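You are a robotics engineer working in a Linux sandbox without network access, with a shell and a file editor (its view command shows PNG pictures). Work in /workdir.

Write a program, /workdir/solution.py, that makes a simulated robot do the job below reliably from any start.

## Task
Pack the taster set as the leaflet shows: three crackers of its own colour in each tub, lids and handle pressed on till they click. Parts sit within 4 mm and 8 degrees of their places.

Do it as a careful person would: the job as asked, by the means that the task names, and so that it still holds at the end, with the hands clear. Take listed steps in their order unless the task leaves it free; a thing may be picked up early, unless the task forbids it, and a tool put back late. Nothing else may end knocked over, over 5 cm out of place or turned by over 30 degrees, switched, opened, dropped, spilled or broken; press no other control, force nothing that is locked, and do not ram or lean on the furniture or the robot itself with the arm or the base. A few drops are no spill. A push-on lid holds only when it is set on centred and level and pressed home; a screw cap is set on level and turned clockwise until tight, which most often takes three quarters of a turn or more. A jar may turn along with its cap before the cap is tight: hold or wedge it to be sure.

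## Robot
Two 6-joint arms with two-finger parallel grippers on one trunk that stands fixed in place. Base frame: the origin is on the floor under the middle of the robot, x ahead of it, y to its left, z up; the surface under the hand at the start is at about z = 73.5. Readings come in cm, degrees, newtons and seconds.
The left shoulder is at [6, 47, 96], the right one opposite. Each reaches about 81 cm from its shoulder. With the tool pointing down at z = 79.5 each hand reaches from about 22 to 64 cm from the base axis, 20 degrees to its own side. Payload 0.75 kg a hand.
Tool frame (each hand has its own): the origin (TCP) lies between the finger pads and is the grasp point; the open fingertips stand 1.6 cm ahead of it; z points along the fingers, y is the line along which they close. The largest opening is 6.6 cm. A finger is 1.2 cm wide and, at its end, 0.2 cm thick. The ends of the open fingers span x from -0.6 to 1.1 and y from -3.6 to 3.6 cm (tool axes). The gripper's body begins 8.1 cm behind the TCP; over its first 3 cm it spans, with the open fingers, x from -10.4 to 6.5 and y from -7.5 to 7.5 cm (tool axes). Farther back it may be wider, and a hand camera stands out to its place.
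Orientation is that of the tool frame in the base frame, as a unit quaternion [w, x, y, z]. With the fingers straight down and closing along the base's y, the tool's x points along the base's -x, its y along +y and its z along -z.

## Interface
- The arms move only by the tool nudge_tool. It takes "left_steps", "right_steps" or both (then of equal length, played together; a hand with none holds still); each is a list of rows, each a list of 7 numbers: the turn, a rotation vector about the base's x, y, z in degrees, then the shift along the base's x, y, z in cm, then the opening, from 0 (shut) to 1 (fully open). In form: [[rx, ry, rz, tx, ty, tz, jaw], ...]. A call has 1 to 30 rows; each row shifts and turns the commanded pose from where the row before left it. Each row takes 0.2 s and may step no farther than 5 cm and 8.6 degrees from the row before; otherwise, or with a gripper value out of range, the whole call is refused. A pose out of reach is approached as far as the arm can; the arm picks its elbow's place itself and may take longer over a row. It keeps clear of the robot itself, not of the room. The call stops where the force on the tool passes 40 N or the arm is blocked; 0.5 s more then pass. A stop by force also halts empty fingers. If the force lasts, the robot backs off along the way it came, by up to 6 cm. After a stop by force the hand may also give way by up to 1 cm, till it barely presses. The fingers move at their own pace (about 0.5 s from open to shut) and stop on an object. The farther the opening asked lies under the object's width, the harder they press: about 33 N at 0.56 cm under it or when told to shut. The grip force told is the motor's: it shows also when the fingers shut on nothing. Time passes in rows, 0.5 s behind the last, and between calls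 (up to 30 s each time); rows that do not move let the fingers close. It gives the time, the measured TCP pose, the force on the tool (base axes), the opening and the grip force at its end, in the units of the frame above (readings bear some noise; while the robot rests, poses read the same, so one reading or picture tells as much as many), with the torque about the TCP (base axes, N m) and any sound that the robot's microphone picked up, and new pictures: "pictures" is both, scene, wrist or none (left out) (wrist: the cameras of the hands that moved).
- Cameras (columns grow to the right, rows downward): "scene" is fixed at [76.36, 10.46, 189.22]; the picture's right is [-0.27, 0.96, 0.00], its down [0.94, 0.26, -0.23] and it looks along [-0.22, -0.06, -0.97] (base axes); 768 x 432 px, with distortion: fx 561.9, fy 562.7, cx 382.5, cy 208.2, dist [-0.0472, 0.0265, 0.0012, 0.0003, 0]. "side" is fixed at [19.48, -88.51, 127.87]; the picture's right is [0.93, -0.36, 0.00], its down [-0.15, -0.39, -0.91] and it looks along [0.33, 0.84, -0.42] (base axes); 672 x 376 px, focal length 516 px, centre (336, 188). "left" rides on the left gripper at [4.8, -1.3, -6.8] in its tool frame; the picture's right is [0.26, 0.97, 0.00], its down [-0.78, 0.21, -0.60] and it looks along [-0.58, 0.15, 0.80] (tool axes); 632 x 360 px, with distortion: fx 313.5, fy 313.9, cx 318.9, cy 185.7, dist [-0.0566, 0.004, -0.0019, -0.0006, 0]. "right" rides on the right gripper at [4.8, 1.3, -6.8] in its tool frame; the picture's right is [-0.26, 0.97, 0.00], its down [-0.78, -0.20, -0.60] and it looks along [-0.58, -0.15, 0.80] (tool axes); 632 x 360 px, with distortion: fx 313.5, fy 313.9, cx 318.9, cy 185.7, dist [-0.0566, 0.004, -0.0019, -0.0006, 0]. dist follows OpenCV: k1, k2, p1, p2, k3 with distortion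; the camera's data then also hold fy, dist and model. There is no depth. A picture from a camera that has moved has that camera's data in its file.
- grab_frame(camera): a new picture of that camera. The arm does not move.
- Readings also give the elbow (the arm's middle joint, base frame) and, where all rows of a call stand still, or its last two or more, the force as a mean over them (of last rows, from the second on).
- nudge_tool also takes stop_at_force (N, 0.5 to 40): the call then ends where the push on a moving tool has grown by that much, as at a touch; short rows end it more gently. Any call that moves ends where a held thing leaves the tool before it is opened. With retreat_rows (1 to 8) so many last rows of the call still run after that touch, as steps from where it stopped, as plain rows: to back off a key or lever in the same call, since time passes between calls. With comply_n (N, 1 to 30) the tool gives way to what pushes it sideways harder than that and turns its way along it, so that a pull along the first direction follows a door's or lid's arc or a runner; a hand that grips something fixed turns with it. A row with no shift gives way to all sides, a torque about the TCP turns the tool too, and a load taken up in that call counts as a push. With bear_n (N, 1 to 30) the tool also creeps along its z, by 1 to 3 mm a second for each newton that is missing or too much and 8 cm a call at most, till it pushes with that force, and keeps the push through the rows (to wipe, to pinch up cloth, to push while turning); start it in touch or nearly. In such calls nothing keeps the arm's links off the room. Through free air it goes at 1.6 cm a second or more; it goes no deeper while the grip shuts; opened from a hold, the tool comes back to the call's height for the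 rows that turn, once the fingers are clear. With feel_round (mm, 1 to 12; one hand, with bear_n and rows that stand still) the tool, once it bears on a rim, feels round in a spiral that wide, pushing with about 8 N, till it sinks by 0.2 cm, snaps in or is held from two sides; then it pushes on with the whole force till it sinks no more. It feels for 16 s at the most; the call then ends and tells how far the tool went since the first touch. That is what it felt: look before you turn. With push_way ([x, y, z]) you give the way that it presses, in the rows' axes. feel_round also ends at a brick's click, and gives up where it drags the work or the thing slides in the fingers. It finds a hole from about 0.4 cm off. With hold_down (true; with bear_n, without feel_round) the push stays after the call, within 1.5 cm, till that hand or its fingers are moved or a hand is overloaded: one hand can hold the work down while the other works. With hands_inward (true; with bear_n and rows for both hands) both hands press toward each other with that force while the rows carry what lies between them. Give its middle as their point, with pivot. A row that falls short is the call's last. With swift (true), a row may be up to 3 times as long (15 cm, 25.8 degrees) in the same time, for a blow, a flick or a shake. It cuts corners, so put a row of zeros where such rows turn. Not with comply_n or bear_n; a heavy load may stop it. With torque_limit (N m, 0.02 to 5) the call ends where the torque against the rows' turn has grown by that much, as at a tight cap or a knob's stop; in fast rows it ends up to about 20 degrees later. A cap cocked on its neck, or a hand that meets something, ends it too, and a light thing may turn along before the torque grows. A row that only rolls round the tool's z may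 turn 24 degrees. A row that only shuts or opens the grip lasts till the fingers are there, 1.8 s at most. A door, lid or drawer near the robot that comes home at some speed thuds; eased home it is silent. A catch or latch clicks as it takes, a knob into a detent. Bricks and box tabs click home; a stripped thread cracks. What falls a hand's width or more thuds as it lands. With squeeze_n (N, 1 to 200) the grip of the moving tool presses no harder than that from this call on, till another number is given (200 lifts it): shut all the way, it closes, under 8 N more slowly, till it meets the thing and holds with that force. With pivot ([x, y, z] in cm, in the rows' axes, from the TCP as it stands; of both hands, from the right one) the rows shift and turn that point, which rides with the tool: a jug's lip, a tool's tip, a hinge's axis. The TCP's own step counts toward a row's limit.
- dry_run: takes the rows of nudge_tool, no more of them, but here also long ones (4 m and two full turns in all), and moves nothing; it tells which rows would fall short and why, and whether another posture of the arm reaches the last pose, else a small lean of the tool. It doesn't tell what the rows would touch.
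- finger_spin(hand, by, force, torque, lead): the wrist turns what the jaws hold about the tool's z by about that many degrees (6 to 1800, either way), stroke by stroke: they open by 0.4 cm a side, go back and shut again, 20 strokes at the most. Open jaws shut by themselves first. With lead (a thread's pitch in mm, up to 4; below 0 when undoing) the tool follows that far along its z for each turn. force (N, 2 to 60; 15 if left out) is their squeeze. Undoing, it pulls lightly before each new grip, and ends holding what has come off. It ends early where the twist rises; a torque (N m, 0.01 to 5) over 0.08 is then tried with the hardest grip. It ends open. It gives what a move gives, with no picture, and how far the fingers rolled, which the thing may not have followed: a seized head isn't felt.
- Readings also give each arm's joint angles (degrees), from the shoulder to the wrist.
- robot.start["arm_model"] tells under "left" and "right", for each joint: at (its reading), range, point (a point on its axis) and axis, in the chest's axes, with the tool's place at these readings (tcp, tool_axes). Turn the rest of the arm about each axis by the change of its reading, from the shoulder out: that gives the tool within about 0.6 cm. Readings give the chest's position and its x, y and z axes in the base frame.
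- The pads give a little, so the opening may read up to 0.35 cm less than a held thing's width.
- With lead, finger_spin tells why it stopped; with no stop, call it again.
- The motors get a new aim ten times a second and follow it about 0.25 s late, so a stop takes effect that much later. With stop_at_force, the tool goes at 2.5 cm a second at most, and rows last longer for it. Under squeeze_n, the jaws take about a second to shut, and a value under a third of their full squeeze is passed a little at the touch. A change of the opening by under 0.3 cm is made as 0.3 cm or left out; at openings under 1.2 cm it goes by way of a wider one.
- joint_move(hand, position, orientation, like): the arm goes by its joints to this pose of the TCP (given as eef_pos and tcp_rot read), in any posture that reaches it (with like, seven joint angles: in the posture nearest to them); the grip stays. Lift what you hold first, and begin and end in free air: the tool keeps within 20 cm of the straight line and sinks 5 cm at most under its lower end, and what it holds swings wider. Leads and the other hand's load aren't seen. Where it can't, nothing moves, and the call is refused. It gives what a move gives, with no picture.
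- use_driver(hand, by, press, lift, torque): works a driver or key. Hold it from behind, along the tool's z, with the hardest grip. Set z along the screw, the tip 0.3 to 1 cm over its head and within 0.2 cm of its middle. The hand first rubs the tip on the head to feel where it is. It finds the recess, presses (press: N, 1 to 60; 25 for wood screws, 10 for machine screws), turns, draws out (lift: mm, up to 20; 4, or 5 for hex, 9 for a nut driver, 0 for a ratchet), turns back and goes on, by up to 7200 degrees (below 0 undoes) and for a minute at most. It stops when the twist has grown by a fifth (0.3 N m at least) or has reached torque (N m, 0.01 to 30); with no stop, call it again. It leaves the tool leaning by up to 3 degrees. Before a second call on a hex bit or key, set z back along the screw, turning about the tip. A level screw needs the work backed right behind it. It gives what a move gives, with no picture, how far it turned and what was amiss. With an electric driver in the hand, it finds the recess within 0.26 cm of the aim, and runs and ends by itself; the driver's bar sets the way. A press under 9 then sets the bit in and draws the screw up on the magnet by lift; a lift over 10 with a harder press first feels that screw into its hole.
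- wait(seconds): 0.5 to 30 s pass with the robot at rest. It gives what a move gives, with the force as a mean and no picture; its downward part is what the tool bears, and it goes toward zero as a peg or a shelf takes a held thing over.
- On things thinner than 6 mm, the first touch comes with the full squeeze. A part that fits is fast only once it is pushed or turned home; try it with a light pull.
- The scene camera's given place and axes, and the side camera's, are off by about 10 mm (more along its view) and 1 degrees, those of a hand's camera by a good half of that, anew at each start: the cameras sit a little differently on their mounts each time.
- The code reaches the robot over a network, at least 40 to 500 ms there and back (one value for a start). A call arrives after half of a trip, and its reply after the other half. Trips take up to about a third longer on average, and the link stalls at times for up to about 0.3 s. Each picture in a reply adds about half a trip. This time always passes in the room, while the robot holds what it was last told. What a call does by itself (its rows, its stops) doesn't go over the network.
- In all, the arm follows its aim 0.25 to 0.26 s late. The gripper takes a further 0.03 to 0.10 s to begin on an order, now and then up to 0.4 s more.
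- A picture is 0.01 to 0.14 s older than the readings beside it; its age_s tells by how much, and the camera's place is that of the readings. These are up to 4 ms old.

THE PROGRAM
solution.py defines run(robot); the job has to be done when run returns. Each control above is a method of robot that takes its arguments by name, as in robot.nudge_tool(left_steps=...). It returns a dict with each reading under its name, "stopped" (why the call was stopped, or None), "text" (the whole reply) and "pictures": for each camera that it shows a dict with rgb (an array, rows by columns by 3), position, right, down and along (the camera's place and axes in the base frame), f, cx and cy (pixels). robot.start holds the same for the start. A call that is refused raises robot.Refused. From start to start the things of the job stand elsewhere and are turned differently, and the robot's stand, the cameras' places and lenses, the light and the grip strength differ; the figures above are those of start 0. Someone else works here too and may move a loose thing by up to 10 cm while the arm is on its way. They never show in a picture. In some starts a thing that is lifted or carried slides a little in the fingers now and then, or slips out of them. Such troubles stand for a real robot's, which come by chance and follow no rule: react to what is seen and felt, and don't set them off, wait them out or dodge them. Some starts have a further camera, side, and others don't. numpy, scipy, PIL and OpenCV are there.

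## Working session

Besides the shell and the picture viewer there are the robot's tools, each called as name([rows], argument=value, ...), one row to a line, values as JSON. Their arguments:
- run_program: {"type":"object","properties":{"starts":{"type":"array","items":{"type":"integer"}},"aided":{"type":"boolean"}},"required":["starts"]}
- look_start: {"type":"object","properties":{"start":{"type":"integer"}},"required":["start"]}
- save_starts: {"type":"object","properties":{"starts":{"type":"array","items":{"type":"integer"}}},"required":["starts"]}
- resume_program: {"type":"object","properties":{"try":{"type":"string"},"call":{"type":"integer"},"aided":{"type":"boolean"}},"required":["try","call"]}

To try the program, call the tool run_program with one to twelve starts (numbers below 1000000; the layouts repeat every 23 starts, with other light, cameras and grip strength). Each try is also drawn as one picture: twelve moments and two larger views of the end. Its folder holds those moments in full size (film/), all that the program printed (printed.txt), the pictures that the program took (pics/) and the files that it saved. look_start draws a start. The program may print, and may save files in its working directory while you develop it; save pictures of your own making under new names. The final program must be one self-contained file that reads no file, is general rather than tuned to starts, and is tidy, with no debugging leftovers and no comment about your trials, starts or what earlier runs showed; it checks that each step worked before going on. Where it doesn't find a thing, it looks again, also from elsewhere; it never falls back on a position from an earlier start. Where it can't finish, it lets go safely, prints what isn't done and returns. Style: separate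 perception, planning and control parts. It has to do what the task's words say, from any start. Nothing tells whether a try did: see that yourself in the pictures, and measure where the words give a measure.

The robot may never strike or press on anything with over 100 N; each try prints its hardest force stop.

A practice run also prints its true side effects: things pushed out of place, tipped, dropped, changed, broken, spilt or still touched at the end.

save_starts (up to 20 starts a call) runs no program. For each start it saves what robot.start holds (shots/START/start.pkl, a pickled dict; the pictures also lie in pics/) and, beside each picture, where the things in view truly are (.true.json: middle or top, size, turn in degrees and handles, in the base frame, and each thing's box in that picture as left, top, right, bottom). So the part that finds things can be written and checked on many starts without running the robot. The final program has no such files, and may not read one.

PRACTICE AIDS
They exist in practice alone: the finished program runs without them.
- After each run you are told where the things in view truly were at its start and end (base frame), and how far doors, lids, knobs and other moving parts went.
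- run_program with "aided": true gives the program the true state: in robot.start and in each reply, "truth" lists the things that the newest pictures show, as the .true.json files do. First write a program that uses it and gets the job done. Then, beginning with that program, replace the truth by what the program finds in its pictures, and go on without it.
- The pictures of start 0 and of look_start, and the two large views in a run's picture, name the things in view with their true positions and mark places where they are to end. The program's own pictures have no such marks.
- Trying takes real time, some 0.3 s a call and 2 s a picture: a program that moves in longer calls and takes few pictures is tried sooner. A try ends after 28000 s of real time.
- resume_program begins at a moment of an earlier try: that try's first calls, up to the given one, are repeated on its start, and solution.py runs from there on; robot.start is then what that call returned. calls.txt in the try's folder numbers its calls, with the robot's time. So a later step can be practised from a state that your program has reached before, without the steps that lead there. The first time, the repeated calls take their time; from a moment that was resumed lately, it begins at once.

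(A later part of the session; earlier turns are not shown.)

```bash
cd /workdir && cat src/30_planning.py
```

```text
# ======================================================================================
# Planning: how to hold the hand, where to look from and which way to go
# ======================================================================================

def bearing(side, place):
    return np.arctan2(place[1] - SHOULDER[side][1], place[0] - SHOULDER[side][0])


def tool_axes(azimuth, lean):
    """The fingers point down and lean toward `azimuth`; they close level, across that way."""
    return about_z(azimuth) @ about_y(-lean) @ TOOL_DOWN


def azimuth_and_lean(tool):
    azimuth = np.arctan2(-tool[0, 1], tool[1, 1])
    return azimuth, np.arctan2(tool[:2, 2] @ [np.cos(azimuth), np.sin(azimuth)], -tool[2, 2])


def ahead_of(tool):
    """The level way in which the fingers point."""
    return about_z(azimuth_and_lean(tool)[0])[:, 0]


def reachable(side, tool, reach=57.5):
    q = joints_for(side, tool)
    return (22 < wrist_reach(side, tool) < reach and -60 * DEG < q[1] < 66 * DEG and abs(q[3]) < 125 * DEG
            and 12 * DEG < q[4] < 118 * DEG and abs(q[5]) < 160 * DEG)


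def strain(side, tool):
    """A cost for working at a pose: it grows near the end of the reach and with an odd wrist."""
    if not (reachable(side, tool, 59.3) and reachable(side, raised(tool, 6), 59.8)):
        return np.inf
    q = joints_for(side, tool)
    return (max(wrist_reach(side, tool) - 54.5, 0) ** 2 / 6 + (max(28 * DEG - q[4], 0) / (10 * DEG)) ** 2
            + (q[3] / (55 * DEG)) ** 2 + (q[5] / (100 * DEG)) ** 2)


def rest_pose(side):
    place = (28.0, 36.0 * OUTWARD[side], 103.0)
    return pose(place, tool_axes(bearing(side, place), 0.0))


# ---- Keeping clear of things ----
# An obstacle is an upright post on the table: x, y, radius and the z of its top.

ROBOT_FRONT = np.array([(11.0, y, 7.0, 86.0) for y in range(-42, 43, 6)])
UNSEEN_TABLE = np.array([(50.0, 0.0, 100.0, TABLE + 13)])
HAND_BLOCKS = (((-4, 4), (-7.5, 7.5), (-12, -8.1)), ((-10.4, -4), (-2.8, 2.8), (-15, -8.1)),
               ((3.5, 6.5), (-2.8, 2.8), (-9, -6)))


def posts(thing):
    feet = apply(thing.frame, np.outer(thing.shape[:, 0], [1, 0, 0]))
    return np.c_[feet[:, :2], thing.shape[:, 1], feet[:, 2] + thing.shape[:, 2]]


def obstacles(bench, without=(), low_clutter=True):
    """All that is on the table.  Clutter is low, but for the leaflet that leans back behind the stand."""
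    if bench.clutter is None:
        return UNSEEN_TABLE
    tops = np.zeros(len(bench.clutter))
    if bench.stand.frame is not None:
        along, ahead, _ = apply(inverse(bench.stand.frame), bench.clutter).T
        tops = np.clip(2 * (-ahead - STAND[1] - 2), 0, 26) * (np.abs(along) < 26)
    clutter = np.c_[bench.clutter[:, :2], np.ones(len(tops)), TABLE + np.maximum(tops, 2.1)]
    return np.vstack([posts(thing) for thing in bench.things if thing not in without]
                     + [clutter[low_clutter | (tops > 0)], ROBOT_FRONT])


def hand_points(opening):
    """Points on the fingers, body and camera of a hand, in tool axes."""
    depth = np.array([0, 1, 2, 3, 4.5, 6, 8])
    y = opening / 2 + TIP_THICKNESS + OUTER_EDGE[1] * depth
    fingers = [np.c_[x, side * y, TIP_Z - depth] for side in (-1, 1)
               for x in (TIP_FRONT + OUTER_EDGE[0] * depth, TIP_BACK + INNER_EDGE[0] * depth)]
    blocks = [list(itertools.product(*(np.linspace(low, high, int((high - low) / 2.7) + 2) for low, high in block)))
              for block in HAND_BLOCKS]
    return np.vstack(fingers + blocks)


def beside(points, posts):
    """How far each point is from each post as seen from above."""
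    return np.hypot(points[:, :1] - posts[:, 0], points[:, 1:2] - posts[:, 1]) - posts[:, 2]


def clearance(points, posts):
    return np.maximum(beside(points, posts), points[:, 2:] - posts[:, 3]).min(initial=10.0)


def crowding(points, posts, floor):
    """A cost for coming near obstacles."""
    room = clearance(points, posts)
    if room < 0.25 or points[:, 2].min() < floor + 0.15:
        return np.inf
    return 3 * max(1.5 - room, 0) ** 2


def lift_needed(points, posts, margin):
    """How far the points must rise to pass the table and the obstacles by a margin."""
    short = np.where(beside(points, posts) < margin, posts[:, 3] - points[:, 2:], -np.inf)
    return max(short.max(initial=-np.inf), TABLE - points[:, 2].min()) + margin


def sweep(side, start, goal):
    """Evenly spaced tool poses from start to goal, round the shoulder."""
    ends = np.array([start[:3, 3], goal[:3, 3]])
    radii = np.linalg.norm(ends[:, :2] - SHOULDER[side][:2], axis=1)
    bearings = [bearing(side, end) for end in ends]
    rolls = [wrap(azimuth_and_lean(tool)[0] - angle) for angle, tool in zip(bearings, (start, goal))]
    first, last = (about_z(-angle - roll) @ tool[:3, :3] for angle, roll, tool in zip(bearings, rolls, (start, goal)))
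    swing = turn_vector(last @ first.T)
    turning = abs(bearings[1] + rolls[1] - bearings[0] - rolls[0]) + np.linalg.norm(swing)
    tools = []
    for share in np.linspace(0, 1, int(max(np.linalg.norm(ends[1] - ends[0]) / 2.7, turning / (7.5 * DEG))) + 2):
        radius, angle, roll, z = (a + share * (b - a) for a, b in (radii, bearings, rolls, ends[:, 2]))
        place = np.r_[SHOULDER[side][:2] + radius * np.array([np.cos(angle), np.sin(angle)]), z]
        tools.append(pose(place, about_z(angle + roll) @ turn(swing * share) @ first))
    return tools


def route(side, start, goal, points, posts, margin=2.5):
    """Tool poses from start to goal: straight up, along above everything, straight down."""
    tools = sweep(side, start, goal)
    lifts = np.array([max(lift_needed(apply(tool, points), posts, margin), 0) for tool in tools])
    apart = np.abs(np.subtract.outer(*[np.arange(len(tools))] * 2))
    lifts = (lifts - 2.0 * np.maximum(apart - 1, 0)).max(1)
    tools = [raised(tool, lift) for tool, lift in zip(tools, lifts)]
    return tools[:1] * 2 * int(lifts[0] > 0.5) + tools[1:] + [tools[-1], goal] * int(lifts[-1] > 0)


def smooth(side, tools):
    """Whether the arm can follow the poses without its wrist going straight and flipping over."""
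    joints = np.array([joints_for(side, tool) for tool in tools])
    return joints[:, 4].min() > 9 * DEG and np.abs(np.diff(joints, axis=0)).max(initial=0) < 45 * DEG


def free_route(side, start, goal, points, posts):
    """A route for an empty hand; where need be it goes by way of an upright pose."""
    direct = route(side, start, goal, points, posts)
    if smooth(side, [start] + direct):
        return direct
    angle = bearing(side, (start[:3, 3] + goal[:3, 3]) / 2)
    midway = pose(SHOULDER[side] + 44 * about_z(angle)[:, 0] - 3 * UP, tool_axes(angle, 0.0))
    return route(side, start, midway, points, posts) + route(side, midway, goal, points, posts)


# ---- Choosing where to look from ----

def viewpoint(model, target, distance, azimuth, slant, roll=0.0):
    """The tool pose that shows `target` between the fingertips, from `slant` off the upright."""
    sight = unit(model.mount[:3, :3] @ [0, -0.17, 1])
    axes = tool_axes(azimuth, slant - np.arctan2(-sight[0], sight[2]))
    axes = turn(axes @ sight * roll) @ axes
    return pose(np.asarray(target) - axes @ (sight * distance + model.mount[:3, 3]), axes)


def lookout(model, posts, target, distance, azimuth_deg, slant_deg, roll_deg=0):
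    """The viewpoint nearest to the wanted one that the arm can reach and that keeps clear of things."""
    changes = itertools.product((0, 4, 8, 14, 22), (0, -15, 15, -30, 30), (0, 6, -6, 12, -12, 20, -20, 30))
    for farther, aside, flatter in sorted(changes, key=lambda change: np.linalg.norm(np.divide(change, (5, 15, 8)))):
        tool = viewpoint(model, target, distance + farther, bearing(model.side, target) + (azimuth_deg + aside) * DEG,
                         (slant_deg + flatter) * DEG, roll_deg * DEG)
        points = apply(tool, hand_points(FULL_OPENING))
        if reachable(model.side, tool) and clearance(points, posts) > 2.5 and points[:, 2].min() > TABLE + 3:
            return tool
    return None


def peek_pose(grasp, height=4.5):
    """A pose above and behind a grasp from which the camera sees the thing between the fingers."""
    back = min(height * np.tan(azimuth_and_lean(grasp)[1] + 15 * DEG), 6)
    return shifted(grasp, UP * height - ahead_of(grasp) * back)


def look_over_poses(model, release, seat, height):
    """Poses about `height` above a release from which the seat shows beside what the hand holds."""
    azimuth, lean = azimuth_and_lean(release)
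    axes, camera = tool_axes(azimuth, min(lean, 12 * DEG)), model.mount[:3, 3]
    drop = release[2, 3] + height + (axes @ camera)[2] - seat[2, 3]
    sights = [axes @ [back, aside * np.sign(camera[1]), 1] for back, aside in ((-0.36, 0.22), (-0.25, 0.3), (-0.3, -0.5))]
    return [pose(seat[:3, 3] + sight * drop / sight[2] - axes @ camera, axes) for sight in sights]


# ---- Choosing a grasp ----

# The pads close at a height on the thing and a depth behind the fingertips; `hover` is how far
# above its grasp the hand is still clear of the thing.
Grip = namedtuple("Grip", "height depth opening squeeze widths hover most_lean")
GRIPS = {"carrier": Grip(1.5, 0.35, 6.6, 25, (5.4, 6.0), 2.5, 45),
         "tub": Grip(5.6, 0.7, 6.6, 12, (4.4, 5.2), 3.0, 48),
         "lid": Grip(0.6, 0.3, 6.6, 15, (5.3, 5.9), 2.0, 48),
         "cracker": Grip(0.6, 0.25, 4.2, 4, (2.6, 3.15), 2.2, 36),
         "press": Grip(1.0, 0.0, 0.0, 0, (0, 0), 0.7, 24),
         "leg": Grip(4.5, 1.0, 4.5, 30, (0.5, 1.2), 0.0, 50),
         "handle": Grip(HANDLE_HEIGHT, 0.7, 4.0, 33, (1.1, 1.8), 2.5, 25)}
Plan = namedtuple("Plan", "cost side grasp release")
AZIMUTHS = np.arange(-72, 73, 12) * DEG


def grasp_pose(frame, grip, azimuth, lean):
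    """The tool pose that grips a thing standing at `frame`."""
    axes = tool_axes(azimuth, lean)
    height = max(grip.height, 0.3 + grip.depth * np.cos(lean) + (TIP_FRONT - PAD_X) * abs(np.sin(lean)))
    return pose(apply(frame, UP * height) - axes @ [PAD_X - 0.08 * grip.depth, 0, TIP_Z - grip.depth], axes)


def costed(side, tools, opening, posts, floor=TABLE):
    """The tool poses that can be worked at, with their costs, the cheapest first."""
    points, usable = hand_points(opening), []
    for tool in tools:
        cost = strain(side, tool)
        if cost < np.inf:
            near = np.linalg.norm(posts[:, :2] - tool[:2, 3], axis=1) < 26
            cost += crowding(apply(tool, points), posts[near], floor)
        if cost < np.inf:
            usable.append((cost, tool))
    return sorted(usable, key=first)


def holds(side, frame, grip, lean, posts):
    """The ways to hold a round thing at `frame` with a given lean."""
    tools = [grasp_pose(frame, grip, azimuth, lean) for azimuth in bearing(side, frame[:3, 3]) + AZIMUTHS]
    return costed(side, tools, grip.opening, posts, min(frame[2, 3], TABLE))


def has_moved(thing, before):
    """Whether a thing lies so far from its pose `before` that a grasp has to be planned anew."""
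    axis = np.outer(thing.shape[:, 0], [1, 0, 0])
    return np.linalg.norm((apply(thing.frame, axis) - apply(before, axis))[:, :2], axis=1).max() > 1.2


def can_carry(side, grasp, release):
    return all(smooth(side, sweep(side, raised(grasp, height), raised(release, height))) for height in (3, 8))


def best_plan(plans):
    return next((plan for plan in sorted(plans, key=first) if can_carry(plan.side, plan.grasp, plan.release)), None)


def plan_transfer(bench, part, seat, host=None):
    """The hand and the poses that best take a round part to a seat, on or in the `host`."""
    grip, posts, plans = GRIPS[part.kind], obstacles(bench, (part, host), low_clutter=False), []
    for side, lean in itertools.product(SIDES, np.arange(0, grip.most_lean + 1, 4) * DEG):
        grasps = holds(side, part.frame, grip, lean, posts)
        releases = holds(side, seat, grip, lean, posts) if grasps else []
        plans += [Plan(cost + more + (lean / (25 * DEG)) ** 2, side, grasp, release)
                  for (cost, grasp), (more, release) in itertools.product(grasps, releases)]
    return best_plan(plans)


def seating(tool, held, seat, spin=0.0):
    """The tool pose, turned by `spin` from `tool`, that stands a held round part upright on a seat."""
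    return pose(seat[:3, 3], about_z(spin) @ righted(tool @ held)[:3, :3]) @ inverse(held)


def seatings(side, tool, held, seat):
    """The tool poses, all round, that stand a held thing upright on a seat."""
    spins = bearing(side, seat[:3, 3]) + AZIMUTHS - azimuth_and_lean(seating(tool, held, seat))[0]
    return [seating(tool, held, seat, spin) for spin in spins]


def plan_release(bench, part, side, tool, held, seat, host=None):
    """The pose at which a hand that holds a round part best puts it on a seat."""
    releases = costed(side, seatings(side, tool, held, seat), GRIPS[part.kind].opening,
                      obstacles(bench, (part, host), low_clutter=False))
    return best_plan(Plan(cost, side, tool, release) for cost, release in releases)


def plan_press(bench, thing):
    """The hand and the pose with which shut fingertips best press on the middle of a thing's top."""
    top = apply(thing.frame, UP * thing.height)
    posts = obstacles(bench, [thing, bench.tubs.get(thing.colour)], low_clutter=False)
    plans = [Plan(cost + (lean / (10 * DEG)) ** 2, side, tool, tool)
             for side, lean in itertools.product(SIDES, np.arange(0, 25, 4) * DEG)
             for cost, tool in holds(side, pose(top - UP * GRIPS["press"].height), GRIPS["press"], lean, posts)]
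    return min(plans, key=first, default=None)


def plan_set_aside(bench, thing, side, tool, held):
    """The pose at which a hand stands what it holds on a free part of the table, near where it was."""
    posts = obstacles(bench, bench.moving_with(thing))
    spots = np.array(list(itertools.product(range(30, 66, 3), range(-45, 46, 3), [TABLE])))
    spots = spots[beside(spots, posts).min(1) > thing.radius + 3.5]
    for spot in sorted(spots, key=lambda spot: np.linalg.norm(spot - thing.frame[:3, 3]) + (spot[0] - 42) ** 2 / 20):
        releases = [release for release in seatings(side, tool, held, pose(spot))
                    if beside(apply(release @ held, thing.corners()), posts).min() > 2]
        plan = best_plan(Plan(cost, side, tool, release) for cost, release
                         in costed(side, releases, GRIPS[thing.kind].opening, posts, TABLE - 0.5) if cost < 6)
        if plan is not None:
            return plan
    return None


# ---- The carrier's place and the handle's way ----

WORK_PLACE = np.array([29.0, 3.0])


def at_work_place(carrier):
    x, y = carrier[:2, 3] - WORK_PLACE
    return -3.5 < x < 6 and abs(y) < 8 and abs(np.cos(heading(carrier))) < np.sin(20 * DEG)


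def carrier_places(bench, xs, ys, yaws_deg):
    """The free ones of some places round the work place, with a cost for each, the cheapest first."""
    others = obstacles(bench, bench.moving_with(bench.carrier))
    corners, places = bench.carrier.corners(), []
    for x, y, yaw, end in itertools.product(xs, ys, yaws_deg, (-90, 90)):
        frame = standing(*(WORK_PLACE + (x, y)), (yaw + end) * DEG)
        room = beside(apply(frame, corners), others).min()
        if room > 1.2:
            places.append(((x / 3) ** 2 + (y / 4) ** 2 + (yaw / 10) ** 2 + max(4.5 - room, 0) ** 2 / 2, frame))
    return sorted(places, key=first)


def plan_carrier(bench):
    """How to take the carrier by its middle socket to the work place, or else well toward it."""
    frame, grip = bench.carrier.frame, GRIPS["carrier"]
    posts = obstacles(bench, (bench.carrier, bench.tubs["orange"], bench.lids["orange"]), low_clutter=False)
    tools = [grasp_pose(frame, grip, heading(frame) + aside * DEG + end, lean * DEG) for end in (0, np.pi)
             for aside in range(-60, 61, 10) for lean in range(0, grip.most_lean + 1, 5)]
    grasps = [(cost + (azimuth_and_lean(grasp)[1] / (25 * DEG)) ** 2, side, grasp)
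              for side in SIDES for cost, grasp in costed(side, tools, grip.opening, posts)]

    def best_for(places):
        return best_plan(Plan(cost + more + price, side, grasp, release)
                         for (cost, side, grasp), (price, place) in itertools.product(grasps, places)
                         for more, release in costed(side, [place @ inverse(frame) @ grasp], grip.opening, posts))

    return (best_for(carrier_places(bench, (-1.5, 0, 2, 4), (-6, -3, 0, 3, 6), (-12, 0, 12))[:24])
            or best_for(carrier_places(bench, range(4, 21, 4), range(-12, 13, 4), range(-80, 91, 20))[:120]))


def bar_grasp(handle, end):
    """The tool pose that holds the handle by its bar, leaning toward one `end` of it."""
    grip = GRIPS["handle"]
    return handle @ grasp_pose(np.eye(4), grip, 0 if end > 0 else np.pi, grip.most_lean * DEG)


def plan_showing(bench, side, grasps):
    """With which of some costed grasps of its leg, and where, a hand best shows the handle to the other."""
    posts, end, plans = obstacles(bench, [bench.handle], low_clutter=False), OUTWARD[side], []
    for x, y, yaw in itertools.product((42, 45, 48), range(4, 21, 4), range(-60, 31, 15)):
        shown = standing(x, -end * y, (90 + end * yaw) * DEG, TABLE + 4)
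        taking = strain(OTHER[side], bar_grasp(shown, end))
        if taking < np.inf and clearance(apply(shown, bench.handle.corners()), posts) > 1.8:
            for cost, grasp in grasps:
                plans += [Plan(cost + more + taking, side, grasp, release) for more, release
                          in costed(side, [shown @ inverse(bench.handle.frame) @ grasp], GRIPS["leg"].opening, posts)]
    return best_plan(plans)


def plan_handover(bench, sides=SIDES):
    """How one hand draws the handle by the leg on its side and shows the bar to the other hand."""
    handle, grip, plans = bench.handle.frame, GRIPS["leg"], []
    posts = obstacles(bench, [bench.handle], low_clutter=False)
    for side in sides:
        end = OUTWARD[side]
        leg = handle @ pose((end * BOSS_X, 0, 0))
        tools = [grasp_pose(leg, grip, heading(handle) - end * angle * DEG + (end < 0) * np.pi, lean * DEG)
                 for angle in range(70, 151, 10) for lean in range(30, grip.most_lean + 1, 5)]
        plans.append(plan_showing(bench, side, costed(side, tools, grip.opening, posts)[:6]))
    return min(filter(None, plans), key=first, default=None)


def over_bosses(carrier, tool, held):
    """The pose nearest to `tool` that holds the handle's legs level with the mouths of their holes."""
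    ends = [carrier @ pose(BOSS_TOP * UP, about_z(angle)) @ inverse(held) for angle in (0, np.pi)]
    return min(ends, key=lambda end: np.linalg.norm(difference(end, tool)[3:]))


# ---- The order of work ----

ATTEMPTS = 4


def next_part(bench):
    """The next part in the leaflet's order, or None when no more can be done.

    Tubs and lids go to the leftmost socket first, and a part that gave trouble waits for its fellows.
    A cracker that no search finds may have fallen into its tub, so the work goes on without it.
    """
    colours = sorted(COLOURS, key=lambda colour: -bench.socket(colour)[1, 3])
    crackers = [cracker for cracker in bench.crackers if cracker.frame is not None or cracker.failures < 2]
    for stage in (map(bench.tubs.get, colours), crackers, map(bench.lids.get, colours), [bench.handle]):
        part = min((part for part in stage if not part.packed), key=lambda part: part.failures, default=None)
        if part is not None:
            return part if part.failures < ATTEMPTS else None
    return None
```

```bash
cd /workdir && cat src/40_control.py
```

```text
# ======================================================================================
# Control: moving a hand, gripping and pressing
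# ======================================================================================

class Trouble(Exception):
    """A step of the job could not be done."""


def need(value, complaint):
    """The value, unless it is None or False."""
    if value is None or value is False or value is np.False_:
        raise Trouble(complaint)
    return value


class Link:
    """The robot, its newest readings and the number of clicks that it has heard."""

    def __init__(self, robot):
        self.robot, self.reply, self.clicks = robot, robot.start, 0

    def call(self, control, **arguments):
        try:
            self.reply = getattr(self.robot, control)(**arguments)
        except self.robot.Refused as refusal:
            raise Trouble(str(refusal)) from None
        self.clicks += str(self.reply.get("heard")).count("snap")

    def overhead_view(self):
        picture = self.robot.grab_frame(camera="scene")["pictures"]["scene"]
        view = View(picture, told_camera(picture))
        view.hide_robot(5)
        return view


class Hand:
    """One arm.  Poses given to it and read from it are true poses, not the robot's readings.

    `load` is the thing that it holds and `held` that thing's pose in the tool's frame.
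    """

    def __init__(self, link, side):
        self.link, self.side, self.model = link, side, ArmModel(side)
        self.aim = self.command = self.reading
        self.ways = np.zeros(6)
        self.trim = np.zeros(6)
        self.jaw = 1.0
        self.load = self.held = self.width = None
        self.parked = False

    @property
    def reading(self):
        return forward(self.side, read_joints(self.link.reply, self.side))

    @property
    def pose(self):
        return self.model.true_pose(read_joints(self.link.reply, self.side))

    @property
    def opening(self):
        return self.link.reply[self.side + "_gripper_width"]

    @property
    def push(self):
        return np.linalg.norm(self.link.reply[self.side + "_force"])

    def _aim_for(self, tool):
        return nudged(forward(self.side, self.model.readings_for(tool)), self.trim)

    def _rows_to(self, aim):
        """Rows that make the readings go to a pose close by."""
        q = joints_for(self.side, aim)
        self.ways = np.clip(self.ways + wrap(q - joints_for(self.side, self.aim)) / (0.3 * DEG), -1, 1)
        self.aim, rows = aim, []
        for command in strides(self.command, command_for(self.side, q, self.ways), 4.9, 8.4 * DEG):
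            step, self.command = difference(command, self.command), command
            rows.append([*(step[3:] / DEG), *step[:3], self.jaw])
        return rows

    def _send(self, aims, speed=4.0, still=0, **options):
        """Plays straight legs through poses of the readings, at `speed` cm a row at most."""
        rows = []
        for aim in aims:
            for stride in strides(self.aim, aim, speed, 7.8 * DEG):
                rows += self._rows_to(stride)
        rows += [[0.0] * 6 + [self.jaw]] * still
        self.parked = False
        while rows:
            batch, rows = rows[:30], rows[30:]
            self.link.call("nudge_tool", **{self.side + "_steps": batch}, **({} if rows else options))
            self._check()

    def _check(self):
        """Raises if the last call was cut short or the load is gone."""
        stop = self.link.reply["stopped"] or ""
        if "out of reach" in self.link.reply["text"]:
            stop = stop or f"a pose is out of the {self.side} hand's reach"
        if stop:
            self.aim = self.command = self.reading
        if self.load is not None and ("left the tool" in stop or self.opening < self.width / 2):
            stop, self.load = f"the {self.load} has slipped out of the fingers", None
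        if stop:
            raise Trouble(stop.split(";")[0])

    def jump(self, tool):
        """Goes to a pose in free air by the joints, which also makes the commanded pose known."""
        self.trim = np.zeros(6)
        aim = self._aim_for(tool)
        x, y, z, w = Rotation.from_matrix(aim[:3, :3]).as_quat()
        self.link.call("joint_move", hand=self.side, position=list(aim[:3, 3]), orientation=[w, x, y, z])
        self.aim = self.command = aim
        self.parked = np.allclose(tool, rest_pose(self.side))

    def move(self, *tools, **options):
        self._send([self._aim_for(tool) for tool in tools], **options)

    def travel(self, tools, **options):
        """Follows a route; what was learnt of the friction at its start fades on the way."""
        aims = []
        for tool in tools:
            aims.append(self._aim_for(tool))
            self.trim = 0.7 * self.trim
        self._send(aims, speed=4.5 if self.load is None else 3.5, **options)

    def shift(self, step, **options):
        self._send([shifted(self.aim, step)], **options)

    def rise_to(self, z):
        """Goes straight up to a height, if it is below it, and makes sure that it has."""
        for _ in range(4):
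            if self.pose[2, 3] > z - 0.7:
                return
            self.shift(UP * (z - self.pose[2, 3]), speed=1)
        raise Trouble(f"the {self.side} hand does not rise")

    def relax(self):
        """Stays where it is, without pushing or pulling."""
        self.aim, self.ways = self.reading, np.zeros(6)
        self._send([self.aim], still=1)

    def look(self, tools=()):
        """Follows a route, if any, and takes a picture with this hand's camera."""
        self.travel(tools, still=1, pictures="wrist")
        return WristView(self.link.reply, self.model)

    def arrive(self, tool, tolerance, points=((0, 0, 0),)):
        """Comes down onto a pose, again and again, till the `points` of the tool are within tolerance.

        The joints' friction leaves the hand off its command, but by much the same each time it
        arrives the same way, so each miss is taken off the next command.  What is left is scatter.
        """
        wanted = apply(tool, points)
        for attempt in range(8):
            self._send([raised(self._aim_for(tool), height) for height in (1.8, 1.8, 1.1, 0.45, 0)])
            misses, twist = apply(self.pose, points) - wanted, difference(self.pose, tool)[3:]
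            worst = max(np.linalg.norm(misses[:, :2], axis=1).max(), 0.4 * np.abs(misses[:, 2]).max(),
                        tolerance * np.linalg.norm(twist) / (1.2 * DEG))
            if worst < tolerance + 0.035 * max(attempt - 1, 0):
                return
            if len(wanted) == 1 and np.linalg.norm(twist) < 0.7 * DEG:
                twist = np.zeros(3)
            gain = 1.0 if attempt == 0 or worst > 0.4 else 0.55
            self.trim = self.trim - gain * np.r_[misses.mean(0) - np.cross(twist, wanted.mean(0) - tool[:3, 3]), twist]
        raise Trouble(f"the {self.side} hand does not get to its place")

    def lower(self, tool):
        """Goes on straight down, from an arrival, to a pose."""
        self.move(tool, speed=0.8)
        short = self.pose[2, 3] - tool[2, 3]
        if 0.12 < short < 0.7:
            self.shift(-short * UP)

    def press(self, tool, point, forces):
        """Pushes a point of the tool straight down on its place at a pose, harder and harder, till it clicks.

        The soft joints turn the command's depth into force; they also yield sideways, which is
        allowed for.  It ends early if the point sinks past its place.  The push is taken off at the end.
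        """
        clicks, place = self.link.clicks, apply(tool, point)
        for force in forces:
            self._send([nudged(self._aim_for(tool), -give(self.side, tool, place, force * UP))], speed=0.4)
            above = apply(self.pose, point)[2] - place[2]
            if self.link.clicks > clicks or self.push > 37 or above < -0.5:
                break
        self.relax()
        return above

    def set_jaws(self, opening):
        self.jaw = float(np.clip(opening / FULL_OPENING, 0, 1))
        self._send([], still=1)

    def take(self, thing, grip):
        """Shuts the fingers on a thing, which they centre, and checks its width."""
        self.jaw = 0.0
        self._send([], still=1, squeeze_n=grip.squeeze)
        self._send([], still=2)
        if not grip.widths[0] < self.opening < grip.widths[1]:
            self.set_jaws(grip.opening)
            raise Trouble(f"the fingers do not close well on the {thing}")
        self.load, self.held, self.width = thing, inverse(self.pose) @ thing.frame, self.opening
        if grip is not GRIPS["leg"]:
            self.held[1, 3] -= apply(self.held, UP * grip.height)[1]

    def let_go(self, opening):
        self.load = self.held = None
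        self.set_jaws(opening)
```

```bash
cd /workdir && cat src/50_job.py
```

```text
# ======================================================================================
# The job
# ======================================================================================

# Views are given by distance, then azimuth off the arm's bearing, slant and roll in degrees.
FIRST_CALIBRATION = ((34, 0, 40, 0), (34, 35, 35, 20), (34, -35, 45, -20), (33, 10, 22, -25), (36, -10, 55, 25))
CLOSE_CALIBRATION = ((28, 0, 20, 0), (26, 40, 35, 0), (26, -30, 40, 0))
SURVEY = {"left": (((42, 6), 38, -10, 45), ((62, 10), 40, 0, 45), ((65, 40), 38, 0, 36), ((48, 34), 36, 0, 22)),
          "right": (((52, -42), 38, -10, 45), ((68, -38), 36, 0, 42), ((66, -16), 38, 0, 45),
                    ((48, -8), 38, 10, 50), ((50, -24), 38, 0, 50), ((38, -24), 34, -10, 22))}
SEARCH = {side: [((x, y * way), 30, azimuth * way, slant) for x, y, azimuth, slant in (
    (34, 48, 0, 10), (56, 50, 20, 35), (58, 24, -25, 35), (42, 14, 25, 30), (26, 4, -20, 25), (28, 22, 0, 15))]
    for side, way in OUTWARD.items()}
PEG_VIEWS = ((30, 25, 45), (30, 50, 35), (30, -50, 40))
PRESS_FORCES = (6, 12, 18, 24, 29, 33, 37, 40, 43, 46, 49, 52, 55)


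class Worker:
    """Both hands and what is known of the table: getting about, picking up and putting down."""

    def __init__(self, robot):
        self.link = Link(robot)
        self.hands = {side: Hand(self.link, side) for side in SIDES}
        self.calibration = Calibration({side: hand.model for side, hand in self.hands.items()})
        self.bench = Bench()

    # ---- Getting about ----

    def outline(self, hand):
        """Points on a hand and its load, and the obstacles to them."""
        points = np.vstack([hand_points(hand.opening), apply(hand.held, hand.load.corners())])
        return points, obstacles(self.bench, self.bench.moving_with(hand.load))

    def way(self, hand, goal):
        """A hand's route to a pose, with what it holds."""
        if hand.load is None:
            return free_route(hand.side, hand.pose, goal, hand_points(FULL_OPENING), obstacles(self.bench))
        return route(hand.side, hand.pose, goal, *self.outline(hand), 4.0 if hand.load.kind == "carrier" else 1.9)

    def made_clear(self, hand, tool):
        """The pose, raised if need be till the hand and its load are well above everything."""
        points, posts = self.outline(hand)
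        return raised(tool, max(lift_needed(apply(tool, points), posts, 1.9), 0))

    def park(self, hand):
        if not hand.parked and hand.load is None:
            hand.jaw = 1.0
            hand.travel(self.way(hand, rest_pose(hand.side)))
            hand.parked = True

    def take_turn(self, side):
        """The hand of a side, with the other one out of its way."""
        self.park(self.hands[OTHER[side]])
        return self.hands[side]

    def holder(self, thing):
        return next((hand for hand in self.hands.values() if hand.load is thing), None)

    def look_from(self, hand, tool):
        return hand.look(self.way(hand, tool))

    def look_at(self, hand, target, *view):
        tool = lookout(hand.model, obstacles(self.bench), target, *view)
        return self.look_from(hand, need(tool, "there is no place to look from"))

    # ---- Getting to know the arms and the table ----

    def get_ready(self):
        """Learns how the cameras sit and where the hands truly are, and takes stock of the table."""
        for hand in self.hands.values():
            self.learn_mount(hand)
        score, self.bench.carrier.frame = search_carrier([self.link.overhead_view()], WORK_AREA)
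        if score < 0.4:
            score, self.bench.carrier.frame = search_carrier(self.survey(SURVEY), WORK_AREA)
        need(score > 0.4, "the carrier is not to be seen")
        views = []
        for side in SIDES:
            views += self.calibrate(side, FIRST_CALIBRATION) + self.survey(SURVEY, [side])
        for view in views:
            view.refresh()
        self.take_stock(views, {})

    def learn_mount(self, hand):
        """Finds how the camera sits on a hand, from wherever its fingers stand out well."""
        mount = find_mount(self.link.robot.start, hand.side)
        for shift in ((0, 0, 0), (12, 0, 0), (14, -12 * OUTWARD[hand.side], -4)):
            if mount is None:
                hand.jump(shifted(rest_pose(hand.side), shift))
                hand.look()
                mount = find_mount(self.link.reply, hand.side)
        hand.model.mount = need(mount, f"the {hand.side} fingers are not to be seen")
        hand.jump(rest_pose(hand.side))

    def calibrate(self, side, wanted_views):
        """Looks at the carrier from several sides, to set an arm's readings right."""
        hand, bench, views, fits = self.take_turn(side), self.bench, [], 0
        for wanted in wanted_views:
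            views.append(self.look_at(hand, bench.carrier.frame[:3, 3], *wanted))
            fit = locate_carrier(views[-1], bench.carrier.frame, bench.filled)
            if fit is not None and fit.agreeing > 100:
                self.calibration.add(views[-1], fit)
                bench.move(bench.carrier, self.calibration.carrier)
                fits += 1
        need(2 * fits > len(wanted_views), "the carrier is not where it was")
        return views

    def survey(self, wanted_views, sides=SIDES):
        """Pictures of the table, from those of the wanted views that can be had."""
        views = []
        for side in sides:
            hand, posts = self.take_turn(side), obstacles(self.bench)
            tools = [lookout(hand.model, posts, (*target, TABLE), *view) for target, *view in wanted_views[side]]
            views += [self.look_from(hand, tool) for tool in tools if tool is not None]
        return views

    def take_stock(self, views, known):
        """Finds the loose things in the views; if one is missing, it looks from other places too."""
        self.bench.take_stock(views, known)
        if not self.bench.complete:
            self.bench.take_stock(views + self.survey(SEARCH), known)

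    def see_carrier(self, view):
        """The carrier's pose as a view shows it; the bench takes note of it too."""
        fit = need(locate_carrier(view, self.bench.carrier.frame, self.bench.filled), "the carrier is not where it was")
        self.bench.move(self.bench.carrier, standing(*fit.frame[:2, 3], heading(fit.frame)))
        return fit.frame

    def see_tub(self, tub, view):
        tub.frame = need(locate_seated(view, tub, self.bench.socket(tub.colour)), f"the {tub} is not in its socket")
        return tub.frame

    def view_set(self):
        """Close pictures of the carrier and all that is in it, one by each hand."""
        return [self.look_at(self.take_turn(side), self.bench.carrier.frame[:3, 3] + 4 * UP, 28, 20 * OUTWARD[side], 35)
                for side in SIDES]

    # ---- Picking up ----

    def pick_up(self, thing, make_plan, find):
        """Grips a thing as planned; `find(view)` checks its place on the way in.  Gives the hand and the plan."""
        grip = GRIPS[thing.kind]
        for _ in range(6):
            plan = need(make_plan(), f"there is no way to move the {thing}")
            hand, planned = self.take_turn(plan.side), thing.frame
            hand.jaw = 1.0
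            find(self.look_from(hand, peek_pose(plan.grasp)))
            if has_moved(thing, planned):
                continue
            hand.jaw = grip.opening / FULL_OPENING
            hand.arrive(raised(shifted(plan.grasp, difference(thing.frame, planned)[:3]), grip.hover), 0.2)
            find(hand.look())
            if has_moved(thing, planned):
                continue
            grasp = shifted(plan.grasp, difference(thing.frame, planned)[:3])
            if gap(grasp, hand.pose) > 0.18:
                hand.arrive(raised(grasp, grip.hover), 0.15)
            hand.lower(grasp)
            hand.take(thing, grip)
            return hand, plan
        raise Trouble(f"the {thing} does not stay in its place")

    def pick_up_part(self, part, seat, host=None):
        def find(view):
            part.frame = need(self.bench.find_again(view, part), f"the {part} is not where it was")

        need(part.frame, f"the {part} is not to be seen")
        return self.pick_up(part, partial(plan_transfer, self.bench, part, seat, host), find)[0]

    # ---- Putting down ----

    def see_load(self, hand, view):
        """Notes how the held part lies in the fingers, and says by how much that has changed."""
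        part, before = hand.load, hand.held
        hand.held = need(locate_held([view], part, view.tool, before), f"the {part} is not to be seen in the hand")
        view.hide(apply(view.tool @ hand.held, part.corners()))
        return np.linalg.norm(apply(hand.held, part.corners()) - apply(before, part.corners()), axis=1).max()

    def bring_over(self, hand, seat, find_seat, heights, host=None):
        """Carries the held part to just above its seat.  Gives the tool pose that seats it.

        `heights` are those for looking at the seat and for the last stop above it.
        """
        part = hand.load
        for _ in range(5):
            plan = need(plan_release(self.bench, part, hand.side, hand.pose, hand.held, seat, host),
                        f"there is no way to put the {part} in its place")
            tools = [self.made_clear(hand, tool) for tool in look_over_poses(hand.model, plan.release, seat, heights[0])]
            view = self.look_from(hand, min(tools, key=lambda tool: round(tool[2, 3] - tools[0][2, 3])))
            self.see_load(hand, view)
            seat = find_seat(view)
            tool = seating(plan.release, hand.held, seat)
            change = difference(tool, plan.release)
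            if np.linalg.norm(change[:3]) < 1.5 and np.linalg.norm(change[3:]) < 6 * DEG:
                hand.travel(self.way(hand, raised(tool, heights[1] + 1.8)))
                hand.arrive(raised(tool, heights[1]), 0.1, [hand.held[:3, 3]])
                if self.see_load(hand, hand.look()) < 0.35:
                    return tool
        raise Trouble(f"the {part} does not come to rest over its place")

    def stand_on_table(self, hand, tool):
        """Lowers what the hand holds onto the table, where the tool pose has it stand, and lets go."""
        thing, frame = hand.load, tool @ hand.held
        hand.travel(self.way(hand, raised(tool, 3)))
        hand.arrive(raised(tool, 1.0), 0.4)
        hand.move(raised(tool, -0.2), speed=0.4)
        hand.let_go(GRIPS[thing.kind].opening)
        self.bench.move(thing, standing(*frame[:2, 3], heading(frame)))

    def set_aside(self, hand):
        """Stands what a hand holds on a free part of the table."""
        thing = hand.load
        hand.rise_to(TABLE + 12)
        if thing.kind in LOOKS:
            view = hand.look()
            hand.held = any_of([locate_held([view], thing, view.tool, hand.held), hand.held])
        plan = need(plan_set_aside(self.bench, thing, hand.side, hand.pose, hand.held),
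                    f"there is no room to put the {thing} down")
        hand.travel(self.way(hand, raised(plan.release, 6)))
        self.stand_on_table(hand, plan.release)

    def free(self, hand):
        """Gets rid of a hand's load, safely, and parks the hand."""
        if hand.load is not None and hand.load.packed:
            hand.let_go(GRIPS[hand.load.kind].opening)
        if hand.load is not None:
            self.set_aside(hand)
        if not hand.parked:
            hand.rise_to(min(hand.pose[2, 3] + 3, TABLE + 18))
            self.park(hand)
            hand.jump(rest_pose(hand.side))

    def recover(self):
        """Frees the hands and takes stock of the table anew.  A hand that has the handle keeps it."""
        bench = self.bench
        keeper = None if bench.handle.packed else self.holder(bench.handle)
        for hand in self.hands.values():
            if hand is not keeper:
                self.free(hand)
        if keeper is not None:
            keeper.rise_to(min(keeper.pose[2, 3] + 3, TABLE + 18))
            return
        views = self.survey(SURVEY)
        score, carrier = search_carrier(views, WORK_AREA, bench.carrier.frame if bench.filled else None)
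        need(score > 0.3, "the carrier is not to be seen")
        bench.move(bench.carrier, carrier)
        close = self.view_set()
        self.see_carrier(close[-1])
        self.take_stock(views + close, bench.check_sockets(close))


class Packer(Worker):
    """The leaflet's steps.  Each can be tried again after `recover`."""

    def fetch_carrier(self):
        """Brings the carrier to where both hands work best on it, as soon as there is a way."""
        carrier = self.bench.carrier
        for _ in range(3):
            if at_work_place(carrier.frame) or plan_carrier(self.bench) is None:
                break
            hand, plan = self.pick_up(carrier, partial(plan_carrier, self.bench), self.see_carrier)
            self.stand_on_table(hand, plan.release)
            self.see_carrier(self.look_at(hand, carrier.frame[:3, 3], 30, 0, 30))
        if at_work_place(carrier.frame) and not at_work_place(self.calibration.carrier):
            for hand in sorted(self.hands.values(), key=lambda hand: hand.parked):
                self.calibrate(hand.side, CLOSE_CALIBRATION)

    def seat_tub(self, tub):
        def find_socket(view):
            return self.see_carrier(view) @ pose((SOCKET_X[tub.colour], 0, PLATE[2]))

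        hand = self.pick_up_part(tub, self.bench.socket(tub.colour))
        for _ in range(4):
            tool = self.bring_over(hand, self.bench.socket(tub.colour), find_socket, (4, 2.2))
            hand.move(raised(tool, 0.9), speed=0.5)
            if hand.pose[2, 3] < tool[2, 3] + 1.35:
                hand.move(raised(tool, -0.1), speed=0.5)
                self.see_load(hand, hand.look())
                off = difference(hand.pose @ hand.held, tool @ hand.held)
                if np.linalg.norm(off[:3]) < 0.7 and tilt(hand.pose @ hand.held) < 7 * DEG:
                    break
            hand.move(raised(tool, 3.5), speed=1)
        else:
            raise Trouble(f"the {tub} does not go into its socket")
        hand.let_go(6.0)
        tub.frame = self.bench.socket(tub.colour)
        self.see_tub(tub, hand.look([raised(tool, height) for height in (2, 4, 6)]))
        tub.packed = True

    def drop_in_cracker(self, cracker):
        """Lets a cracker go in its tub's mouth; the fingers then close in, to be sure that it is gone."""
        tub = self.bench.tubs[cracker.colour]
        hand = self.pick_up_part(cracker, tub.frame @ CRACKER_IN_MOUTH, tub)
        tool = self.bring_over(hand, tub.frame @ CRACKER_IN_MOUTH,
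                               lambda view: self.see_tub(tub, view) @ CRACKER_IN_MOUTH, (2.7, 0.9), tub)
        hand.move(tool, speed=0.5)
        held = hand.held
        hand.let_go(hand.opening + 0.45)
        hand.set_jaws(2.0)
        if hand.opening > 2.45:
            hand.load, hand.held = cracker, held
            raise Trouble(f"the {cracker} does not fall into its tub")
        cracker.frame, cracker.packed = tub.frame, True
        hand.rise_to(tool[2, 3] + 2.5)
        hand.jaw = 1.0
        self.see_tub(tub, hand.look([raised(tool, 4)]))

    def press_home(self, thing):
        """Presses on the top of a lid or the handle, with shut fingers, till it clicks."""
        clicks, fingertips = self.link.clicks, (PAD_X, 0, TIP_Z)
        plan = need(plan_press(self.bench, thing), f"there is no way to press on the {thing}")
        hand = self.take_turn(plan.side)
        hand.jaw = 0.0
        hand.travel(self.way(hand, raised(plan.grasp, 3)))
        hand.arrive(raised(plan.grasp, 0.7), 0.15, [fingertips])
        hand.press(plan.grasp, fingertips, PRESS_FORCES)
        hand.move(raised(plan.grasp, 4), speed=2)
        hand.jaw = 1.0
        need(self.link.clicks > clicks, f"the {thing} does not click")

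    def press_on_lid(self, lid):
        tub, clicks = self.bench.tubs[lid.colour], self.link.clicks
        hand = self.pick_up_part(lid, tub.frame @ LID_ON_TUB, tub)
        tool = self.bring_over(hand, tub.frame @ LID_ON_TUB, lambda view: self.see_tub(tub, view) @ LID_ON_TUB,
                               (4, 1.25), tub)
        need(hand.press(tool, hand.held[:3, 3], [3]) < 0.45, f"the {lid} does not go onto its tub")
        hand.let_go(FULL_OPENING)
        lid.frame = tub.frame @ LID_ON_TUB
        view = hand.look([raised(tool, height) for height in (2, 4, 6)])
        if self.link.clicks == clicks:
            laid = need(locate_on_tub(view, lid, tub.frame), f"the {lid} does not lie on its tub")
            need(gap(laid, tub.frame) < 0.6 and tilt(laid) < 6 * DEG, f"the {lid} lies askew on its tub")
            self.press_home(lid)
        lid.packed = True

    def draw_handle(self):
        """Takes the handle out of its stand by a leg."""
        bench, handle, grip = self.bench, self.bench.handle, GRIPS["leg"]
        handle.frame = raised(need(bench.stand.frame, "the handle's stand is not to be seen"), HANDLE_IN_STAND)
        hand = self.take_turn(need(plan_handover(bench), "there is no way to draw the handle").side)
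        views = [self.look_at(hand, apply(handle.frame, (0, 0, 4)), 32, 10 * OUTWARD[hand.side], 50)]
        score, stand = search_stand(views, around(bench.stand.frame, 13))
        if score > 0.5:
            bench.stand.frame, handle.frame = stand, raised(stand, HANDLE_IN_STAND)
        views.append(self.look_at(hand, apply(handle.frame, (9 * OUTWARD[hand.side], 0, 4)), 24, 0, 55))
        handle.frame = need(locate_standing_handle(views, handle.frame, 1.0), "the handle is not in its stand")
        plan = need(plan_handover(bench, [hand.side]), "there is no way to draw the handle")
        hand.jaw = grip.opening / FULL_OPENING
        hand.travel(self.way(hand, shifted(plan.grasp, 2 * UP - 5 * ahead_of(plan.grasp))))
        hand.arrive(plan.grasp, 0.15)
        hand.take(handle, grip)
        hand.shift(4.5 * UP, speed=0.5)

    def hand_over_handle(self, giver):
        """Holds the handle out by its leg, and takes it by the bar with the other hand."""
        handle, grip, hand = self.bench.handle, GRIPS["handle"], self.hands[OTHER[giver.side]]
        handle.frame = giver.pose @ giver.held
        plan = need(plan_showing(self.bench, giver.side, [(0, giver.pose)]), "there is no way to hand the handle over")
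        giver.travel(self.way(giver, plan.release))
        giver.arrive(plan.release, 0.5)
        handle.frame = giver.pose @ giver.held
        view = self.look_at(hand, apply(handle.frame, (0, 0, 8)), 24, -10 * OUTWARD[giver.side], 25)
        giver.held = need(locate_held([view], handle, giver.pose, giver.held), "the handle is not to be seen in the hand")
        handle.frame = giver.pose @ giver.held
        need(tilt(handle.frame) < 12 * DEG, "the handle has turned in the fingers")
        grasp = bar_grasp(handle.frame, OUTWARD[giver.side])
        hand.jaw = grip.opening / FULL_OPENING
        hand.move(raised(grasp, 5))
        hand.arrive(grasp, 0.12)
        hand.take(handle, grip)
        giver.let_go(5)
        giver.shift(-5.5 * ahead_of(giver.pose), speed=2)
        self.park(giver)

    def see_handle(self, hand):
        """The other hand looks how the handle hangs over the carrier.  Gives the tool pose that starts it in."""
        bench, watcher, views, tools = self.bench, self.hands[OTHER[hand.side]], [], []
        bench.handle.frame = hand.pose @ hand.held
        target = bench.carrier.frame[:3, 3] + (0, 3 * OUTWARD[watcher.side], 4.5)
        for distance, azimuth, slant in PEG_VIEWS:
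            views.append(self.look_at(watcher, target, distance, azimuth * OUTWARD[watcher.side], slant))
            tools.append(hand.pose)
        self.see_carrier(views[0])
        carrier, held = locate_over_carrier(views, tools, bench, hand.held)
        hand.held = need(held, "the handle is not to be seen over the carrier")
        return over_bosses(carrier, hand.pose, hand.held)

    def press_in_handle(self, hand):
        """Sets the handle's legs into their holes and presses on it, still holding its bar."""
        handle, clicks = self.bench.handle, self.link.clicks
        tool = over_bosses(self.bench.carrier.frame, hand.pose, hand.held)
        for _ in range(4):
            hand.travel(self.way(hand, raised(tool, 1.5)))
            hand.arrive(raised(tool, 1.5), 0.3, apply(hand.held, PEGS))
            before, tool = tool, self.see_handle(hand)
            if gap(tool, before) < 1.0 and np.linalg.norm(difference(tool, before)[3:]) < 4 * DEG:
                break
        else:
            raise Trouble("the handle does not come to rest over the carrier")
        hand.arrive(raised(tool, 0.35), 0.1, apply(hand.held, PEGS))
        home = raised(tool, PLATE[2] - BOSS_TOP)
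        seat = home @ hand.held
        hand.press(home, hand.held[:3, 3], (0, *PRESS_FORCES))
        if self.link.clicks == clicks:
            self.see_handle(hand)
            misses = apply(hand.pose @ hand.held, PEGS) - apply(seat, PEGS)
            need(np.linalg.norm(misses, axis=1).max() < 0.8, "the handle does not go into its holes")
        handle.frame, handle.packed = seat, self.link.clicks > clicks
        hand.let_go(GRIPS["handle"].opening)
        hand.rise_to(hand.pose[2, 3] + 5)

    def fit_handle(self, handle):
        """Goes on with the handle from wherever it now is."""
        if self.holder(handle) is None and (handle.frame is None or gap(handle.frame, self.bench.carrier.frame) > 1):
            self.draw_handle()
        if self.holder(handle) is not None and abs(inverse(self.holder(handle).held)[0, 3]) > BOSS_X / 2:
            self.hand_over_handle(self.holder(handle))
        if self.holder(handle) is not None:
            self.press_in_handle(self.holder(handle))
        if not handle.packed:
            self.press_home(handle)
            handle.packed = True

    def pack(self, part):
        if self.holder(part) is None:
            self.fetch_carrier()
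        {"tub": self.seat_tub, "cracker": self.drop_in_cracker, "lid": self.press_on_lid,
         "handle": self.fit_handle}[part.kind](part)

    def step(self, part):
        """Packs a part or, failing that, gets ready for another try.  Says whether the work can go on."""
        clicks = self.link.clicks
        if attempt(f"Packing the {part}", partial(self.pack, part)):
            return True
        part.failures += 1
        part.packed |= part.kind in ("lid", "handle") and self.link.clicks > clicks
        return attempt("Taking stock", self.recover, ATTEMPTS)

    def inspect(self):
        """Checks that the lids and the handle, which have clicked, are seen in their places."""
        bench, views = self.bench, self.view_set()
        for colour, lid in bench.lids.items():
            need(any_of(locate_on_tub(view, lid, bench.socket(colour)) for view in views), f"the {lid} is not to be seen")
        need(locate_standing_handle(views, bench.handle.frame, BOSS_TOP - PLATE[2]), "the handle is not to be seen")

    def finish(self):
        """Leaves the hands empty and clear, and tells how far the job has got."""
        left = [str(part) for part in (*self.bench.parts, self.bench.handle) if not part.packed]
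        sound = not left and attempt("Checking the set", self.inspect, 2)
        for hand in sorted(self.hands.values(), key=lambda hand: hand.load is not None):
            attempt(f"Clearing the {hand.side} hand", partial(self.free, hand), ATTEMPTS)
        if left:
            print(f"Not done. Not packed: {', '.join(left)}.")
        else:
            print("The taster set is packed." if sound else "All parts went in, but the last look does not confirm it.")


def attempt(name, action, tries=1):
    """Says whether an action goes through in so many tries, and prints what gets in its way."""
    for _ in range(tries):
        try:
            action()
            return True
        except Trouble as trouble:
            print(f"{name}: {trouble}.")
    return False


def run(robot):
    packer = Packer(robot)
    going = attempt("Getting ready", packer.get_ready, ATTEMPTS)
    while going and (part := next_part(packer.bench)) is not None:
        going = packer.step(part)
    packer.finish()
```

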